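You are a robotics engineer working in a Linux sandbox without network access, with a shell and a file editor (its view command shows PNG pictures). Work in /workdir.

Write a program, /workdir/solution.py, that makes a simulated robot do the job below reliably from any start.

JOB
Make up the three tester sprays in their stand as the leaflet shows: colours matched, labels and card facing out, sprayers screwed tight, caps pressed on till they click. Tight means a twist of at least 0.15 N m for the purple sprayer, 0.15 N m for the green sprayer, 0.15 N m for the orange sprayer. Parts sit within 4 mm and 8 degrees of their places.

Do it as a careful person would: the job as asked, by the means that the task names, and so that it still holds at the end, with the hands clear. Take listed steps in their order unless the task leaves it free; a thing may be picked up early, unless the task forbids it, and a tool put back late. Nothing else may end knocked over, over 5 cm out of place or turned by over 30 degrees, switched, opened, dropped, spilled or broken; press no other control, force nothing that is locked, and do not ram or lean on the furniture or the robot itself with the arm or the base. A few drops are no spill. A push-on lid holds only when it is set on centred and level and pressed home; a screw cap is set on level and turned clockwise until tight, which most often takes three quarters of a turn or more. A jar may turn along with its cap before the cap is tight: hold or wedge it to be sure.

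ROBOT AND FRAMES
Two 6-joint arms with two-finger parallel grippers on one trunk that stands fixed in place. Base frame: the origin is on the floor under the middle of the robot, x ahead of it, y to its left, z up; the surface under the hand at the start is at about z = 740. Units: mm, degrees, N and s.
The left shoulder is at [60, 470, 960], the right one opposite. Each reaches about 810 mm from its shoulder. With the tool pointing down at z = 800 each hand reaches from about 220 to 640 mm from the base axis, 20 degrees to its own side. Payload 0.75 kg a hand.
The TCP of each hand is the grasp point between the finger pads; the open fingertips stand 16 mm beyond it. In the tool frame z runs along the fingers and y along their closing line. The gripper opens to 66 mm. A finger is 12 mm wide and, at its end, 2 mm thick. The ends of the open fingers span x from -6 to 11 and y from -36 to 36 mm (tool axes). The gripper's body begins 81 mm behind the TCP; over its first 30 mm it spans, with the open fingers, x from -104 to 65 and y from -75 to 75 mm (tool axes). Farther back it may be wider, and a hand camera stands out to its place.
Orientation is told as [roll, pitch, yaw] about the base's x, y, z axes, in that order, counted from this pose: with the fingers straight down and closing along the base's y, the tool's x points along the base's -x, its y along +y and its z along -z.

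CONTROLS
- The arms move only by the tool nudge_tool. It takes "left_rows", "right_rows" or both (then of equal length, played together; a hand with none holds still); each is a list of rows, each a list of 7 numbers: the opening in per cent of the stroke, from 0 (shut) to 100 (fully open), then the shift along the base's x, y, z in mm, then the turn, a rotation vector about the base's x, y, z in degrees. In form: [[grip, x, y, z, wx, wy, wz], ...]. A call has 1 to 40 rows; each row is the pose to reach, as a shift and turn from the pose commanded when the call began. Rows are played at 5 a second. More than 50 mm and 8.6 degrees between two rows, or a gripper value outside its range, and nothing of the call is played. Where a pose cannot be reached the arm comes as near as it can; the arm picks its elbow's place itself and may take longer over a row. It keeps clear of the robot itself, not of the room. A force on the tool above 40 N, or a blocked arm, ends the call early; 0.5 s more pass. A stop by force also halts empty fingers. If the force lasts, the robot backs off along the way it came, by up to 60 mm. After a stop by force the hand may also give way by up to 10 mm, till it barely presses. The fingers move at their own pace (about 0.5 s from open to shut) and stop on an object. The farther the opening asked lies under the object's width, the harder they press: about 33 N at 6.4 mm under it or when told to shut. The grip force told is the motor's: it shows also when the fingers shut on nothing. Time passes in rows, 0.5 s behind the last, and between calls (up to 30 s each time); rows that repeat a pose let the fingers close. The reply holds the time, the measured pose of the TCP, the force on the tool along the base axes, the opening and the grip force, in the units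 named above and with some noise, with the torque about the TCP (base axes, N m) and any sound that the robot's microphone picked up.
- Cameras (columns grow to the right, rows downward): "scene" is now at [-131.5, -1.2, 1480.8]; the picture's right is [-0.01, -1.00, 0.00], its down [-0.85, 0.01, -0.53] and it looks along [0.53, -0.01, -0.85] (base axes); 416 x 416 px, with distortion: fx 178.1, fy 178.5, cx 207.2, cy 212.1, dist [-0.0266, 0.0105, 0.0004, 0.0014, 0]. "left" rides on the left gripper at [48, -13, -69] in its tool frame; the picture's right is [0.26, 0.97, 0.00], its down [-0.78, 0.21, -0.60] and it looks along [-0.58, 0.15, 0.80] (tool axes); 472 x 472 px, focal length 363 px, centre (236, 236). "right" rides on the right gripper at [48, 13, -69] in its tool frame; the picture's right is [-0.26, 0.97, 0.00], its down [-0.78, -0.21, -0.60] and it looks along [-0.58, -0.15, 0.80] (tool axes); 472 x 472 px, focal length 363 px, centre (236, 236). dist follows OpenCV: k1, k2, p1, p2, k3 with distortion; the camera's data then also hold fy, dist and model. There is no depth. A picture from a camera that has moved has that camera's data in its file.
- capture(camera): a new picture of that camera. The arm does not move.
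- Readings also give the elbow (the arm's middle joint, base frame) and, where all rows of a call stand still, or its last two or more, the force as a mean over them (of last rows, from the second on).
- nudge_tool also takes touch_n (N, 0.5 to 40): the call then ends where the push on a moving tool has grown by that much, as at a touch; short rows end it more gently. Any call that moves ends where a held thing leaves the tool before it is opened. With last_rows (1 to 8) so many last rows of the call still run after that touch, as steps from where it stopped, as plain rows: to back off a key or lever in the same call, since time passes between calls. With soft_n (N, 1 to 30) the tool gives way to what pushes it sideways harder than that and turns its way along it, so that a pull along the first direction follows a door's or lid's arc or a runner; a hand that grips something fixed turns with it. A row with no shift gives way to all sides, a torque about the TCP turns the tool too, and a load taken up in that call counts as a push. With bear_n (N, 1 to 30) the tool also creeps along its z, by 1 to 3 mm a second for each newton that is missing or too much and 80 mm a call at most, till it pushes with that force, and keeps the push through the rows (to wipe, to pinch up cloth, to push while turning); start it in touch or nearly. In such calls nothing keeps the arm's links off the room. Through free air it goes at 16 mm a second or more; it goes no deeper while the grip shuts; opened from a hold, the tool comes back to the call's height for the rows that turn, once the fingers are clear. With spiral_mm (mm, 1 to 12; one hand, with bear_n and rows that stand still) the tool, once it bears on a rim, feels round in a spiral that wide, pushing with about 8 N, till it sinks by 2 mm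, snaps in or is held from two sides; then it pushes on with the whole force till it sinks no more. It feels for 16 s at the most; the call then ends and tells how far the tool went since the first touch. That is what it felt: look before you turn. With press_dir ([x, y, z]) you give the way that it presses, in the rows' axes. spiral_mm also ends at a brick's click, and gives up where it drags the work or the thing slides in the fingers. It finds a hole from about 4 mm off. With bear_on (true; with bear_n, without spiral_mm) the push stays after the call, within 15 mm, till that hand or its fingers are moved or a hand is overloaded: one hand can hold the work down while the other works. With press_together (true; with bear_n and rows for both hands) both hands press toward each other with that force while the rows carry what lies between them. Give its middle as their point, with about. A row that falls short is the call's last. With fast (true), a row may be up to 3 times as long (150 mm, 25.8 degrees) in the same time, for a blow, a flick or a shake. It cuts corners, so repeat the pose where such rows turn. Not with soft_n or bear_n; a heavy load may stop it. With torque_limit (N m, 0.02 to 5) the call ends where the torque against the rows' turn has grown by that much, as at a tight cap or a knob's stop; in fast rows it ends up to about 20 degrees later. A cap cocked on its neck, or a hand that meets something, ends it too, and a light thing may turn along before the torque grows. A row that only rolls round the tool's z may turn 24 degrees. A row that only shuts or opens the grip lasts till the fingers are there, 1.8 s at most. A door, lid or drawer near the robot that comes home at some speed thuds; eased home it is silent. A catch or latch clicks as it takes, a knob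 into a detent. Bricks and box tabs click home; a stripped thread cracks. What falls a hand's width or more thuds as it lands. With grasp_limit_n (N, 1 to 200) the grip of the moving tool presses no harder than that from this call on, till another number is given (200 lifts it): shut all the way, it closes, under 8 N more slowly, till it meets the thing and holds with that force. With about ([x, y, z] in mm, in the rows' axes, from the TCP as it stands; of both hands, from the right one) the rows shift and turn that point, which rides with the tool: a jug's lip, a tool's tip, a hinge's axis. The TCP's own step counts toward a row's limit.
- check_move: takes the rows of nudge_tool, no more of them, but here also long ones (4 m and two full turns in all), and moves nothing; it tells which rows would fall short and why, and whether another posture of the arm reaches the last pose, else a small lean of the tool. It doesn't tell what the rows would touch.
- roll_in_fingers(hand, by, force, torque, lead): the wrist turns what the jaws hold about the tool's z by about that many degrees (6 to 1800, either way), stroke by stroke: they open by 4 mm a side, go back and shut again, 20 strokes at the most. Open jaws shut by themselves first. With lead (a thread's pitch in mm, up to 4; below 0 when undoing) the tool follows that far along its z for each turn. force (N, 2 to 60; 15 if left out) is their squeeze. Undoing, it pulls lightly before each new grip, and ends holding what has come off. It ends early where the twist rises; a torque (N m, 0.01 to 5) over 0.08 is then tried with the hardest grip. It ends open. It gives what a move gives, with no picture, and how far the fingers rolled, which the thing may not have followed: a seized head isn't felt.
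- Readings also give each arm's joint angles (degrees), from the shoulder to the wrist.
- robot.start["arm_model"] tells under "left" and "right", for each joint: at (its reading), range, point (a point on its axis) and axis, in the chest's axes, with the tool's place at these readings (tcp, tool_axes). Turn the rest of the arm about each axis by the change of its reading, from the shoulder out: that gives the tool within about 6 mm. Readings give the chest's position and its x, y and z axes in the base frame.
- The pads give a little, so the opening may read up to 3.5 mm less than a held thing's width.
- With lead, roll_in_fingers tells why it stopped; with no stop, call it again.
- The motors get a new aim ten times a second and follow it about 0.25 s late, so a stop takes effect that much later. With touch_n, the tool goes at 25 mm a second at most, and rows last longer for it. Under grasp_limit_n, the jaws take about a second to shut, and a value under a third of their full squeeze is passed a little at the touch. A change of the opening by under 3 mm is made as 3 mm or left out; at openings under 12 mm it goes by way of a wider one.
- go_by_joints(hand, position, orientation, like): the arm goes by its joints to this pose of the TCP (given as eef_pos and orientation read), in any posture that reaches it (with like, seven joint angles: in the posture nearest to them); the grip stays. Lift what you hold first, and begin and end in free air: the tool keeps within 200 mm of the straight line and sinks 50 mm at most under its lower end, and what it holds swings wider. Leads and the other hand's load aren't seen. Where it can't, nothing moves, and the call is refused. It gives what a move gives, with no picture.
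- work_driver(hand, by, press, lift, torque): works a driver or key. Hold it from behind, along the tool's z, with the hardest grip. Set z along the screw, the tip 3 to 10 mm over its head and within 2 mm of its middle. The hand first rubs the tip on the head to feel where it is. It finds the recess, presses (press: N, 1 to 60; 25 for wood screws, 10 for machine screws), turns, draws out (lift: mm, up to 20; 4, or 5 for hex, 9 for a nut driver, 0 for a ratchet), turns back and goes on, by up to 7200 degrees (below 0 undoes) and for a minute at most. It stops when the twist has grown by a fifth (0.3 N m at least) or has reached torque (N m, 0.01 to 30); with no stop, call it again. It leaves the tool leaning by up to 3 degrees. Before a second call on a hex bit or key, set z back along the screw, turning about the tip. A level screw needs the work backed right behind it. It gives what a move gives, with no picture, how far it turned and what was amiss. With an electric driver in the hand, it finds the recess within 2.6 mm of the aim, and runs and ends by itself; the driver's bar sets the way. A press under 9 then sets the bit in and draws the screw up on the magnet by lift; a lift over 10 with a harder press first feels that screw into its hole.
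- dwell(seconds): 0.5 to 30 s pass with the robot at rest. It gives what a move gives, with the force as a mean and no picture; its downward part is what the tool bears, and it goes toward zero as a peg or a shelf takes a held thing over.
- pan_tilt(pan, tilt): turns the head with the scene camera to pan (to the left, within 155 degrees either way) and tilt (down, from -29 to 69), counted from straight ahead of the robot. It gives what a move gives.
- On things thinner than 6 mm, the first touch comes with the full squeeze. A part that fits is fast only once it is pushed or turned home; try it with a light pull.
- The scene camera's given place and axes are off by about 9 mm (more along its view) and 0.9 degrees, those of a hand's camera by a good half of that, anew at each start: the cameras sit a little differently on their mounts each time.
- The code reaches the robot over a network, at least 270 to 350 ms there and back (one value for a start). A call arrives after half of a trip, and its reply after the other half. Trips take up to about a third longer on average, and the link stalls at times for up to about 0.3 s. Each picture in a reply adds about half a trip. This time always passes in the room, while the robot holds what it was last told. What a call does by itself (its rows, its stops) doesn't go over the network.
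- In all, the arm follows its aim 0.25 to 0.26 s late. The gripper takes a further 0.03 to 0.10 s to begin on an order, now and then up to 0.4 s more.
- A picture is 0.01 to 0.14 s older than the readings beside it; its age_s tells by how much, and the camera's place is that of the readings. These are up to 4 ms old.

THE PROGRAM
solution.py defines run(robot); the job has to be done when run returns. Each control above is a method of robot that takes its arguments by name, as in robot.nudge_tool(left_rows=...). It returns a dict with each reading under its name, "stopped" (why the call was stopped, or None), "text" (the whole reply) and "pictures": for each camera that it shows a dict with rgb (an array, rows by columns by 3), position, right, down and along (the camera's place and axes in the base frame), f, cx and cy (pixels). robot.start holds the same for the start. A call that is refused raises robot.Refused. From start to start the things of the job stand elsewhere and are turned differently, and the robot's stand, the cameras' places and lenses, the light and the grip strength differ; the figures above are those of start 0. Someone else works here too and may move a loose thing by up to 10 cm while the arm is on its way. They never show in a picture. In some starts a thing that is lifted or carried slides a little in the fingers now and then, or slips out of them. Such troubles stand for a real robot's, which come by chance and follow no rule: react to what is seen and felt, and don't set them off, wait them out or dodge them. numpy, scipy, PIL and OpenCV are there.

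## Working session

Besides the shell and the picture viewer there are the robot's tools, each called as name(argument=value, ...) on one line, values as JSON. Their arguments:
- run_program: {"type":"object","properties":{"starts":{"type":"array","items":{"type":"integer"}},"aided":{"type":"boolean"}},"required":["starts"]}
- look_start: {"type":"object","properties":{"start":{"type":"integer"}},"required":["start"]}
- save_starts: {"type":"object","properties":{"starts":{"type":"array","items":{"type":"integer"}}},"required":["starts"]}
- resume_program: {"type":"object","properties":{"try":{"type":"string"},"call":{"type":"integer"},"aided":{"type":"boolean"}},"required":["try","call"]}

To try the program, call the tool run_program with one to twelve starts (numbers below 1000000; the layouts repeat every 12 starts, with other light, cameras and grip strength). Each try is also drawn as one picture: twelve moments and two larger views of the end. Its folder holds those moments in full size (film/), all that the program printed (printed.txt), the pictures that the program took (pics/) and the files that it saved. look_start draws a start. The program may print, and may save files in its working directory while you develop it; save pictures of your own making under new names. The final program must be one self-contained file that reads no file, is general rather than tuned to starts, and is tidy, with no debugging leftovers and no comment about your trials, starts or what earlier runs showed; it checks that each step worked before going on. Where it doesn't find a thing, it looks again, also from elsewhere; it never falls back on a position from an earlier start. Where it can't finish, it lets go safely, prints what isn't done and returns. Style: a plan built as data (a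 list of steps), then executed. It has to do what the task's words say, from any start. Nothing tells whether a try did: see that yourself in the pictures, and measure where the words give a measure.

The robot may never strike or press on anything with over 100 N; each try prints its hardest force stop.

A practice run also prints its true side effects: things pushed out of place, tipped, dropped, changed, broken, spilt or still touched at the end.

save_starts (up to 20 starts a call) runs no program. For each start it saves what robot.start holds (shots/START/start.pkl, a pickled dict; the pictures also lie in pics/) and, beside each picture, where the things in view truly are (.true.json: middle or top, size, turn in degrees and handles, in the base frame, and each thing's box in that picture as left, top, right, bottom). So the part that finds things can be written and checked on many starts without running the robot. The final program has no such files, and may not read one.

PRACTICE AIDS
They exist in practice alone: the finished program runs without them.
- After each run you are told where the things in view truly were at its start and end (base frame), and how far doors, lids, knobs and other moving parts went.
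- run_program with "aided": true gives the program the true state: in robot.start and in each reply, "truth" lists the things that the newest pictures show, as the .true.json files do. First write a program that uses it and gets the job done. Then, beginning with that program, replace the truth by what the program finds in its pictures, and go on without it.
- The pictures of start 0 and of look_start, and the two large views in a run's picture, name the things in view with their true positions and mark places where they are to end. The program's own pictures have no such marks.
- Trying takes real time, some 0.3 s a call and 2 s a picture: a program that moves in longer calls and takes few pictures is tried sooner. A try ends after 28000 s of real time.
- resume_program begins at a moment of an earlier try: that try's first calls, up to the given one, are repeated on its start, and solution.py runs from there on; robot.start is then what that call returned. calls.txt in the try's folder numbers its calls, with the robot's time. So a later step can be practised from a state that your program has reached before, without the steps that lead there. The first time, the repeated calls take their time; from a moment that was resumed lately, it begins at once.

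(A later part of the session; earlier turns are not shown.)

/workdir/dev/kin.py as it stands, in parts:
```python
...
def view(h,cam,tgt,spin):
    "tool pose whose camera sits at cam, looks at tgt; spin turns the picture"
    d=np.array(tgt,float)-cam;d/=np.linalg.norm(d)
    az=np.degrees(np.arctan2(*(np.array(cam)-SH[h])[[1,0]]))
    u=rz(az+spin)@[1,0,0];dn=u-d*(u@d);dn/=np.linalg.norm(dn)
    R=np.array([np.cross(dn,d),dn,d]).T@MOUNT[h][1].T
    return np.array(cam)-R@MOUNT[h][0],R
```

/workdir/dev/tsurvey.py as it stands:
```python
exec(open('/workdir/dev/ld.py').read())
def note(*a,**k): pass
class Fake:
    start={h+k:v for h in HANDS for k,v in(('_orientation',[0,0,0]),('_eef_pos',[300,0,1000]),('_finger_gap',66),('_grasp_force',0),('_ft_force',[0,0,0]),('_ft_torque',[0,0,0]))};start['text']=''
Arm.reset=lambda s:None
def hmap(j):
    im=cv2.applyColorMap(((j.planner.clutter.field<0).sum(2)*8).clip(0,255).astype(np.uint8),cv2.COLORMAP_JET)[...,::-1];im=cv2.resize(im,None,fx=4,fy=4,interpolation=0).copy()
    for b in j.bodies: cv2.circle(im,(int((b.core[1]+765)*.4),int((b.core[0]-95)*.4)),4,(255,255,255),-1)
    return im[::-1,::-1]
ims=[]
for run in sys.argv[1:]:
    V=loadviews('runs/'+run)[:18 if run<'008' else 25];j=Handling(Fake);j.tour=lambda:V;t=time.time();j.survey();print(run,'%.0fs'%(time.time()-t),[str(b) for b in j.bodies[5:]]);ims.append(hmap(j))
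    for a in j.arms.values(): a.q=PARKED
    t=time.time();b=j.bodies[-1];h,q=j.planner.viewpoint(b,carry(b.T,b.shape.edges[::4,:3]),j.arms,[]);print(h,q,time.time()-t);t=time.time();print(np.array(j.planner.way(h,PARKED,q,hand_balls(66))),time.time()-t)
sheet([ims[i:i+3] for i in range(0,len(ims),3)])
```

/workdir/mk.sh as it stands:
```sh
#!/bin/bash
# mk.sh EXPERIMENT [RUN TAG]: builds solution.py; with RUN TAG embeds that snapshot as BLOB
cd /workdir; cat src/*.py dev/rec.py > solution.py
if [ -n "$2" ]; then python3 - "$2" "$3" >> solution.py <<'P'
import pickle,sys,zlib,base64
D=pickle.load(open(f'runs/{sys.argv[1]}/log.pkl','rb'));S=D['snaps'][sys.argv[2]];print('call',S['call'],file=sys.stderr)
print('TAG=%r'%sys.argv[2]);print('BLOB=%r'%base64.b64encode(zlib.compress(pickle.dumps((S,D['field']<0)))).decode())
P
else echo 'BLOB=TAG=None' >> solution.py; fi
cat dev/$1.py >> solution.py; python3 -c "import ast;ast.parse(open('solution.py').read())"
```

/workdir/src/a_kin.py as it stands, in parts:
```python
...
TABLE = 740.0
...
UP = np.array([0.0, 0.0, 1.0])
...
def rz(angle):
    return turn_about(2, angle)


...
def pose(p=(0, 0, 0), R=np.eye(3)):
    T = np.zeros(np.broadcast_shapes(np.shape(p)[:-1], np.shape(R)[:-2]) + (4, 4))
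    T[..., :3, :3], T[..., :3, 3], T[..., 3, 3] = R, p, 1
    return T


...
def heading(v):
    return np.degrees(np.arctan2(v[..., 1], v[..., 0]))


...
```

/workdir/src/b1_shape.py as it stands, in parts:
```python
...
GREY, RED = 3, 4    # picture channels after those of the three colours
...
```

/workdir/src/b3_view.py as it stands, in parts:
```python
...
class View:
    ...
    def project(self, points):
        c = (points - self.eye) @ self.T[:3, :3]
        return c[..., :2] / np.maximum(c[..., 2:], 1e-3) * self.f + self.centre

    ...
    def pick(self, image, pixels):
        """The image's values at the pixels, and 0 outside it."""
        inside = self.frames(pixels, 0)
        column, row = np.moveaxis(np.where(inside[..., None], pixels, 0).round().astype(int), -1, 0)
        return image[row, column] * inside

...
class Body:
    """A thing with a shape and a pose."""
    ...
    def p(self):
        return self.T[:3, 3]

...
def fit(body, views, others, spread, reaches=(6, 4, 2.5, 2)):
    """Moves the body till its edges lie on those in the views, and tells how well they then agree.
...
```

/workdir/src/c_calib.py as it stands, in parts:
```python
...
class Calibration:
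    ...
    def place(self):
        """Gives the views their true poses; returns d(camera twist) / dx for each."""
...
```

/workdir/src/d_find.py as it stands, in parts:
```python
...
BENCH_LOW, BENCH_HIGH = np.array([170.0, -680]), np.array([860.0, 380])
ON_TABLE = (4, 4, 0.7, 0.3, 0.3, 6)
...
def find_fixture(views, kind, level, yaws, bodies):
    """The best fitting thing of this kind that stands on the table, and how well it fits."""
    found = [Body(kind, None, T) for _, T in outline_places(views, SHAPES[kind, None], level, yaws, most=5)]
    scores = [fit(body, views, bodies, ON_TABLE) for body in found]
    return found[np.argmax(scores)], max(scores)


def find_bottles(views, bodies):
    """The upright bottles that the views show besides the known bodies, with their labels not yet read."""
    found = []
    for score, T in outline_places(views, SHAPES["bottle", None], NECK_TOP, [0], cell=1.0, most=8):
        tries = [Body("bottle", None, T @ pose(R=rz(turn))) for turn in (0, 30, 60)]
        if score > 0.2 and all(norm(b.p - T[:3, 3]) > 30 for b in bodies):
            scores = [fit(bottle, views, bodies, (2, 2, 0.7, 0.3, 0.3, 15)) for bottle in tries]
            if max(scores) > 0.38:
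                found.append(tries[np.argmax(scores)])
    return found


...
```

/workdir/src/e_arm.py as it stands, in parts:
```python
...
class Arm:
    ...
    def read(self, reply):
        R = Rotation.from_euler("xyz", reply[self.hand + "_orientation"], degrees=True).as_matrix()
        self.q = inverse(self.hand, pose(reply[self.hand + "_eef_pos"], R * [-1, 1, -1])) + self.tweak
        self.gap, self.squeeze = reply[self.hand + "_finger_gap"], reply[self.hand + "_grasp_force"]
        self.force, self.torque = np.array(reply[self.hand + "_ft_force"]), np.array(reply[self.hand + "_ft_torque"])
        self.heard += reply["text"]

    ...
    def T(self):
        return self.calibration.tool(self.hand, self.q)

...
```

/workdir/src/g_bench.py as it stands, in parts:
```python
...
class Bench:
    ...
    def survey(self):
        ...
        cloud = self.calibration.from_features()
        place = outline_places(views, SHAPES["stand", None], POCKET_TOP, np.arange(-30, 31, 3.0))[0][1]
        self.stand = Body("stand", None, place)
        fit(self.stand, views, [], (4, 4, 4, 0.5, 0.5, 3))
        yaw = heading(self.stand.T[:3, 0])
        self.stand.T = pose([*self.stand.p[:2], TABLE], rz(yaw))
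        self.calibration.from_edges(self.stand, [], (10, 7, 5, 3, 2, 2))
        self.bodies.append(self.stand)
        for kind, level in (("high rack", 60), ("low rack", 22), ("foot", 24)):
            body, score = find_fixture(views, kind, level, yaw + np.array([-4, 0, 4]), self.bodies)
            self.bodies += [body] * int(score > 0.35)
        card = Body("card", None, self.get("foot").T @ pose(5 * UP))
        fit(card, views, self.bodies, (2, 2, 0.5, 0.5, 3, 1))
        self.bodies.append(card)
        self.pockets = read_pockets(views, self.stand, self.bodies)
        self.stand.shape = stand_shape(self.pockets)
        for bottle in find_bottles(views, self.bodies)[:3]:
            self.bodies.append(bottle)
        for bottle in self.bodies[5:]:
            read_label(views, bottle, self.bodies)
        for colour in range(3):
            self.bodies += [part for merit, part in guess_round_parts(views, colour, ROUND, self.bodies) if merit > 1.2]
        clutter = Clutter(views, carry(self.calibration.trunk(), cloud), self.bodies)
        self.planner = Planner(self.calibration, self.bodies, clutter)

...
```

View /workdir/m.png

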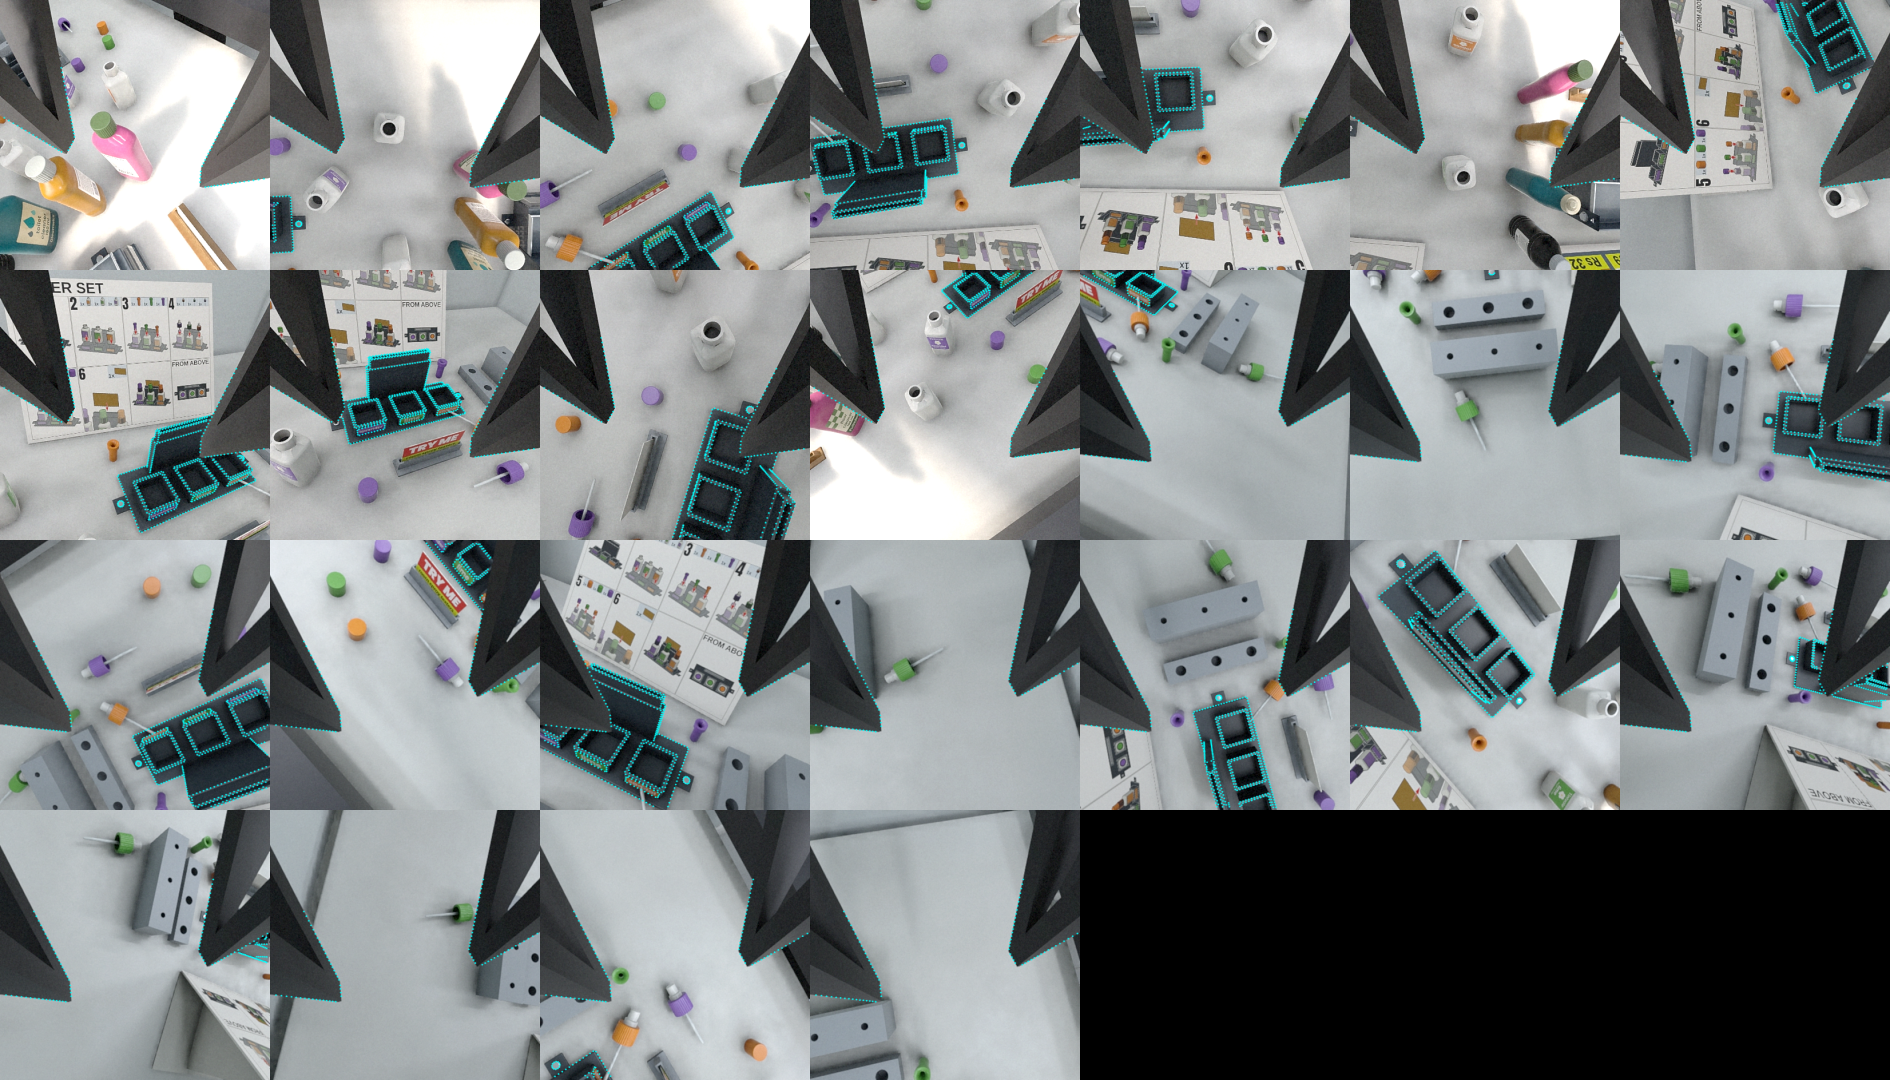

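```bash
cd /workdir && python3 - <<'E'
s=open('src/d_find.py').read()
s=s.replace('''def find_bottles(''','''def find_card(views, yaw, bodies):
    """The card in its foot: where the views agree on red at the height of its heading."""
    spots = np.stack(np.meshgrid(*map(np.arange, BENCH_LOW, BENCH_HIGH, (2, 2)), [TABLE + 50], indexing="ij"), -1)[:, :, 0]
    red = sum(view.pick((view.hues == RED) * view.clear, view.project(spots)) for view in views) ** 3
    found = []
    for turn in yaw + np.arange(0, 180, 10):
        bar = np.zeros((51, 51), np.float32)
        bar[tuple((25.5 + np.outer(rz(turn)[:2, 1], np.arange(-24, 25))).astype(int))] = 1
        response = cv2.filter2D(red, -1, bar)
        found.append((response.max(), turn, spots[np.unravel_index(response.argmax(), red.shape)]))
    _, turn, spot = max(found, key=lambda place: place[0])
    cards = [Body("card", None, pose(spot - 45 * UP, rz(turn + flip))) for flip in (0, 180)]
    scores = [fit(card, views, bodies, (4, 4, 1, 0.5, 3, 5), (12, 8, 5, 3, 2, 2)) for card in cards]
    return cards[np.argmax(scores)], max(scores)


def find_bottles(''')
open('src/d_find.py','w').write(s)
s=open('src/g_bench.py').read()
old=s[s.index('        for kind, level in (("high'):s.index('        self.pockets = read')]
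new='''        for kind, level in (("high rack", 60), ("low rack", 22)):
            rack, score = find_fixture(views, kind, level, yaw + np.array([-4, 0, 4]), self.bodies)
            self.bodies += [rack] * int(score > 0.5)
        card, score = find_card(views, yaw, self.bodies)
        foot = Body("foot", None, pose([*card.p[:2], TABLE], rz(heading(card.T[:3, 0]))))
        note("card", card, score=score, foot=fit(foot, views, self.bodies + [card], ON_TABLE), at=foot.p - card.p)
        self.bodies += [foot, card]
'''
s=s.replace(old,new)
s=s.replace('''        for bottle in find_bottles(views, self.bodies)[:3]:
            self.bodies.append(bottle)
        for bottle in self.bodies[5:]:
''','''        bottles = find_bottles(views, self.bodies)[:3]
        self.bodies += bottles
        for bottle in bottles:
''')
open('src/g_bench.py','w').write(s)
E
sed -i 's/^def note(\*a,\*\*k): pass/def note(*a,**k): print(a[0],k)/' dev/tsurvey.py; python3 dev/tsurvey.py 008_start24 005_start11 005_start3 && ./mk.sh e4
```

```text
card {'score': np.float64(0.7211846288075996), 'foot': np.float64(0.6517656258583634), 'at': array([ 0.72, -0.13, -6.52])}
008_start24 21s ['purple bottle', 'orange bottle', 'green bottle', 'purple cap', 'purple cartridge', 'purple sprayer', 'green cap', 'green cartridge', 'green sprayer', 'orange cap', 'orange cartridge', 'orange sprayer']
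right [ 34.35  25.3  105.43  20.24  38.85  28.75] 0.27703309059143066
[[  0.   -20.   110.     0.    90.     0.  ]
 [ 34.35  19.3  107.53  20.24  42.75  28.75]
 [ 34.35  25.3  105.43  20.24  38.85  28.75]] 0.16777920722961426
card {'score': np.float64(0.6693405652508985), 'foot': np.float64(0.6637740582978313), 'at': array([-2.17,  0.04, -4.27])}
005_start11 18s ['green bottle', 'purple bottle', 'orange bottle', 'purple cap', 'purple cartridge', 'green cap', 'green cartridge', 'green sprayer', 'orange cap', 'orange cartridge', 'orange sprayer']
right [ 39.73  20.32 114.79  39.16  56.45  10.33] 0.28821849822998047
[[  0.   -20.   110.     0.    90.     0.  ]
 [ 39.73  20.32 114.79  39.16  56.45  10.33]
 [ 39.73  20.32 114.79  39.16  56.45  10.33]] 0.22577953338623047
card {'score': np.float64(0.7258118759319464), 'foot': np.float64(0.7149271852117367), 'at': array([ 0.74, -0.16, -6.43])}
005_start3 17s ['bottle', 'orange bottle', 'purple bottle', 'purple cap', 'purple sprayer', 'purple cartridge', 'green cap', 'green sprayer', 'green cartridge', 'orange cap', 'orange cartridge', 'orange sprayer']
right [ 33.87  34.78  89.55 -32.93  26.23 -54.14] 0.44280385971069336
[[  0.   -20.   110.     0.    90.     0.  ]
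 [ 33.87  34.78  89.55 -32.93  26.23 -54.14]
 [ 33.87  34.78  89.55 -32.93  26.23 -54.14]] 0.29401254653930664
```

View /workdir/m.png

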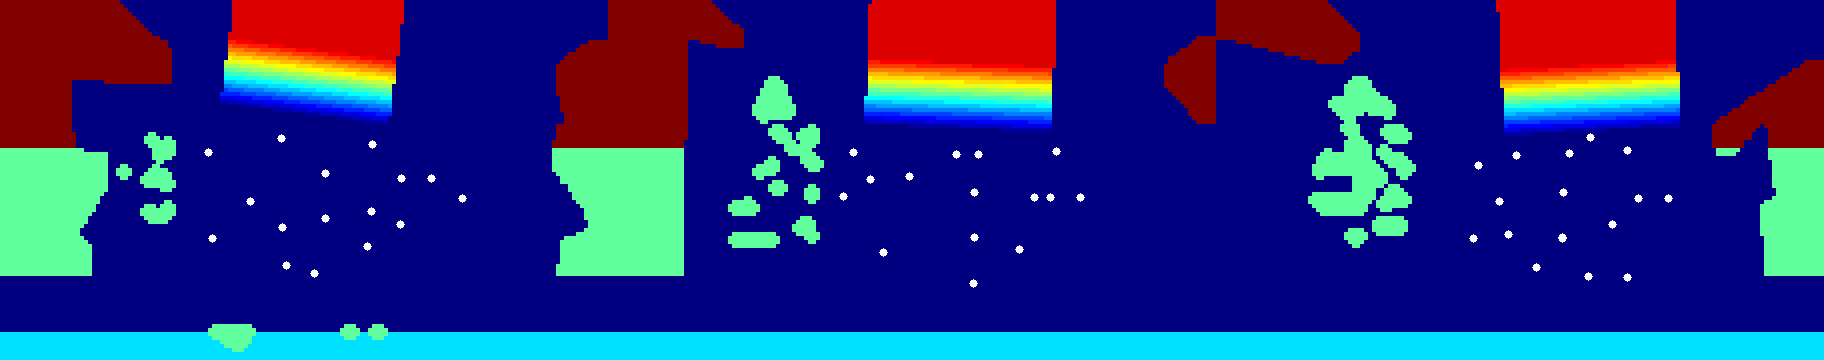

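run_program(starts=[24], aided=true)

```text
start 24: the program ran to its end; ended at 201 s after 94 calls; force stops 0; side effects: tester green is still touched; picture: runs/009_start24/film.png
truly, at the start (base frame, mm): lavender tester bottle middle [491.0, 128.0, 786.0], turned -134.0 degrees; lime tester bottle middle [613.0, 231.0, 786.0], turned 11.0 degrees; green scent cartridge middle [434.0, -247.0, 762.0], turned 145.0 degrees; sandal tester bottle middle [399.0, 222.0, 786.0], turned 84.0 degrees; orange scent cartridge middle [649.0, 50.0, 762.0], turned -148.0 degrees; tester card middle [449.0, -60.0, 772.0], turned -90.0 degrees; purple sprayer middle [381.0, -147.0, 756.0], turned -90.0 degrees; purple spray cap middle [428.0, 46.0, 752.0], turned -85.0 degrees; green sprayer middle [507.0, -419.0, 756.0], turned 109.0 degrees; green spray cap middle [332.0, 37.0, 752.0], turned 60.0 degrees; orange sprayer middle [481.0, -164.0, 756.0], turned -145.0 degrees; orange spray cap middle [311.0, -34.0, 752.0], turned -178.0 degrees; trial floor cleaner bottle middle [465.0, 360.0, 813.0], turned -55.0 degrees; trial bathroom cleaner bottle middle [545.0, 360.0, 813.0], turned 80.0 degrees
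truly, at the end (base frame, mm): lavender tester bottle middle [549.0, 17.0, 792.0], turned -90.0 degrees; lime tester bottle middle [484.0, -35.0, 1002.0], turned -94.0 degrees; green scent cartridge middle [434.0, -247.0, 762.0], turned 145.0 degrees; sandal tester bottle middle [399.0, 222.0, 786.0], turned 84.0 degrees; orange scent cartridge middle [649.0, 50.0, 762.0], turned -148.0 degrees; tester card middle [449.0, -60.0, 772.0], turned -90.0 degrees; purple sprayer middle [381.0, -147.0, 756.0], turned -90.0 degrees; purple spray cap middle [428.0, 46.0, 752.0], turned -85.0 degrees; green sprayer middle [507.0, -419.0, 756.0], turned 109.0 degrees; green spray cap middle [332.0, 37.0, 752.0], turned 60.0 degrees; orange sprayer middle [481.0, -164.0, 756.0], turned -145.0 degrees; orange spray cap middle [311.0, -34.0, 752.0], turned -178.0 degrees; tester leaflet middle [807.0, -26.0, 873.0], turned -97.0 degrees
4
[70] in hand purple bottle score=0.82 moved=[ 4.9 -1.8 -1.   1.6  3.9 -0. ] gap=21.20 TRUE mine-[-1.8  3.2  0.8] tilt 4/3.7 yaw -89/-91
[75] in hand purple bottle score=0.79 moved=[-0.2  0.   0.  -0.1 -0.2 -0.1] gap=21.20 TRUE mine-[-1.8  2.8  0.5] tilt 1/0.1 yaw -88/-90
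[76] down purple bottle height=21 off=[-0.  -0.1 -0.  -0.  -0.   0.1] force=[-0.2 -1.2  1.4]
[77] down purple bottle height=8 off=[-0.2  0.1 -1.3  0.3  0.2  0.1] force=[-1.3  0.9  0.5]
[78] down purple bottle height=0 off=[ 1.4 -0.9  3.5  0.1 -0.1 -0.1] force=[-2.1  1.5  3.9]
[82] put purple bottle score=0.82 off=[-1.   1.8  4. ] lean=1.18 TRUE mine-[-1.7  2.3  2. ] tilt 0/1.2 yaw -90/-92
== bottle0 call 82 t=175
[82] route green bottle cost=7.96 hand=left lean=50.00 to=[549. -58. 744.] TRUE mine-[-0.7  2.1  0.2] tilt 0/0.3 yaw 11/10
[87] take green bottle score=0.74 moved=[ 0.3  1.  -1.2  0.6 -0.5 -1.7] TRUE mine-[-0.8  2.6 -1. ] tilt 0/0.6 yaw 11/9
[90] gripped green bottle gap=21.50 squeeze=19.20 grasp=[-0.7 -2.6  1.6 -0.7 -0.2 -0.4]
[92] in hand green bottle score=0.65 moved=[ 3.9  0.4 -2.6 -7.3  3.5 -6. ] gap=21.50 TRUE mine-[-2.1  1.5 -0.6] tilt 0/2.0 yaw 21/18
Traceback (most recent call last):
  File "solution.py", line 1662, in run
    j.bring(j.get(kind,c),goal);snap(f'{kind}{c}')
    ~~~~~~~^^^^^^^^^^^^^^^^^^^^
  File "solution.py", line 1601, in bring
    self.put(part, arm, self.take(part, arm, first, width), last, place, tight)
    ~~~~~~~~^^^^^^^^^^^^^^^^^^^^^^^^^^^^^^^^^^^^^^^^^^^^^^^^^^^^^^^^^^^^^^^^^^^
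  File "solution.py", line 1575, in put
    self.travel(arm, arm.angles(self.above(arm, tool_pose(), entry + 22)), part, grasp)
    ~~~~~~~~~~~^^^^^^^^^^^^^^^^^^^^^^^^^^^^^^^^^^^^^^^^^^^^^^^^^^^^^^^^^^^^^^^^^^^^^^^^
  File "solution.py", line 1448, in travel
    arm.follow(self.planner.way(arm.hand, arm.q, q, balls, [part]))
    ~~~~~~~~~~^^^^^^^^^^^^^^^^^^^^^^^^^^^^^^^^^^^^^^^^^^^^^^^^^^^^^
  File "solution.py", line 1139, in follow
    self.play(aims, **options)
    ~~~~~~~~~^^^^^^^^^^^^^^^^^
  File "solution.py", line 1123, in play
    reply = self.robot.nudge_tool(**{self.hand + "_rows": rows}, **options)
  File "solution.py", line 1618, in call
    try: o=getattr(s.robot,name)(**k)
           ~~~~~~~~~~~~~~~~~~~~~^^^^^
Refused: row 2 steps farther than a row can; nothing moved
```

```bash
cd /workdir && ls -la src dev && wc -l src/*.py && cat mk.sh
```

```text
dev:
total 212
drwxr-xr-x 2 agent agent  4096 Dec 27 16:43 .
drwxr-xr-x 8 agent agent  4096 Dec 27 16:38 ..
-rw-r--r-- 1 agent agent   597 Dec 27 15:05 a1.py
-rw-r--r-- 1 agent agent  2618 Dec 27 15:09 a2.py
-rw-r--r-- 1 agent agent  1942 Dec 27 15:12 a3.py
-rw-r--r-- 1 agent agent   960 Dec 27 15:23 a4.py
-rw-r--r-- 1 agent agent   500 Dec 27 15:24 a5.py
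-rw-r--r-- 1 agent agent  1651 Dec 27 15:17 base.py
-rw-r--r-- 1 agent agent 28949 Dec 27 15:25 cal0.pkl
-rw-r--r-- 1 agent agent  1854 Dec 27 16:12 cov.py
-rw-r--r-- 1 agent agent  1513 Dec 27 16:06 crop.py
-rw-r--r-- 1 agent agent   881 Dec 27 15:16 cu.py
-rw-r--r-- 1 agent agent  5123 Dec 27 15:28 dim.pkl
-rw-r--r-- 1 agent agent 20712 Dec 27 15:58 dim3.pkl
-rw-r--r-- 1 agent agent  1201 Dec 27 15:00 e1.py
-rw-r--r-- 1 agent agent  1953 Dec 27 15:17 e2.py
-rw-r--r-- 1 agent agent  2225 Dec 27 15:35 e3.py
-rw-r--r-- 1 agent agent   603 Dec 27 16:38 e4.py
-rw-r--r-- 1 agent agent  1091 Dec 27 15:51 fing.py
-rw-r--r-- 1 agent agent  2410 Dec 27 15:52 fing2.py
-rw-r--r-- 1 agent agent   949 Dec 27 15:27 fitdim.py
-rw-r--r-- 1 agent agent  2909 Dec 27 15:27 fitdim2.py
-rw-r--r-- 1 agent agent  4271 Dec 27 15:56 fitdim3.py
-rw-r--r-- 1 agent agent  1490 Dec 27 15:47 fr.py
-rw-r--r-- 1 agent agent  1613 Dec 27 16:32 hard.py
-rw-r--r-- 1 agent agent  2206 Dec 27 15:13 kin.py
-rw-r--r-- 1 agent agent  3067 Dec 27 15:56 ld.py
-rw-r--r-- 1 agent agent  2750 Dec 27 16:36 optsv.py
-rw-r--r-- 1 agent agent  1615 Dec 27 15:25 ortho.py
-rw-r--r-- 1 agent agent  3421 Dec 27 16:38 rec.py
-rw-r--r-- 1 agent agent  4019 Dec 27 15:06 sfm.py
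-rw-r--r-- 1 agent agent  2706 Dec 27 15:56 shapes.py
-rw-r--r-- 1 agent agent  1004 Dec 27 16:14 stiff.py
-rw-r--r-- 1 agent agent   660 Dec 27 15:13 sv.py
-rw-r--r-- 1 agent agent   819 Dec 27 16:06 t2.py
-rw-r--r-- 1 agent agent  1475 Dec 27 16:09 t3.py
-rw-r--r-- 1 agent agent  2471 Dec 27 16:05 tfind.py
-rw-r--r-- 1 agent agent  2615 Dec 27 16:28 tplan.py
-rw-r--r-- 1 agent agent  1160 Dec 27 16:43 tsurvey.py

src:
total 112
drwxr-xr-x 2 agent agent  4096 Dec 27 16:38 .
drwxr-xr-x 8 agent agent  4096 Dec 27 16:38 ..
-rw-r--r-- 1 agent agent  4948 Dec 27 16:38 a_kin.py
-rw-r--r-- 1 agent agent  4767 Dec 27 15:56 b1_shape.py
-rw-r--r-- 1 agent agent  4081 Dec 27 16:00 b2_models.py
-rw-r--r-- 1 agent agent  9550 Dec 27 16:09 b3_view.py
-rw-r--r-- 1 agent agent  9097 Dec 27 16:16 c_calib.py
-rw-r--r-- 1 agent agent 16620 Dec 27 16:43 d_find.py
-rw-r--r-- 1 agent agent  5435 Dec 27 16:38 e_arm.py
-rw-r--r-- 1 agent agent 14254 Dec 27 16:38 f_plan.py
-rw-r--r-- 1 agent agent  4689 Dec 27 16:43 g_bench.py
-rw-r--r-- 1 agent agent  5417 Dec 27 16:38 h_job.py
  166 src/a_kin.py
   97 src/b1_shape.py
  105 src/b2_models.py
  205 src/b3_view.py
  186 src/c_calib.py
  287 src/d_find.py
  123 src/e_arm.py
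  240 src/f_plan.py
   92 src/g_bench.py
  102 src/h_job.py
 1603 total
#!/bin/bash
# mk.sh EXPERIMENT [RUN TAG]: builds solution.py; with RUN TAG embeds that snapshot as BLOB
cd /workdir; cat src/*.py dev/rec.py > solution.py
if [ -n "$2" ]; then python3 - "$2" "$3" >> solution.py <<'P'
import pickle,sys,zlib,base64
D=pickle.load(open(f'runs/{sys.argv[1]}/log.pkl','rb'));S=D['snaps'][sys.argv[2]];print('call',S['call'],file=sys.stderr)
print('TAG=%r'%sys.argv[2]);print('BLOB=%r'%base64.b64encode(zlib.compress(pickle.dumps((S,D['field']<0)))).decode())
P
else echo 'BLOB=TAG=None' >> solution.py; fi
cat dev/$1.py >> solution.py; python3 -c "import ast;ast.parse(open('solution.py').read())"
```

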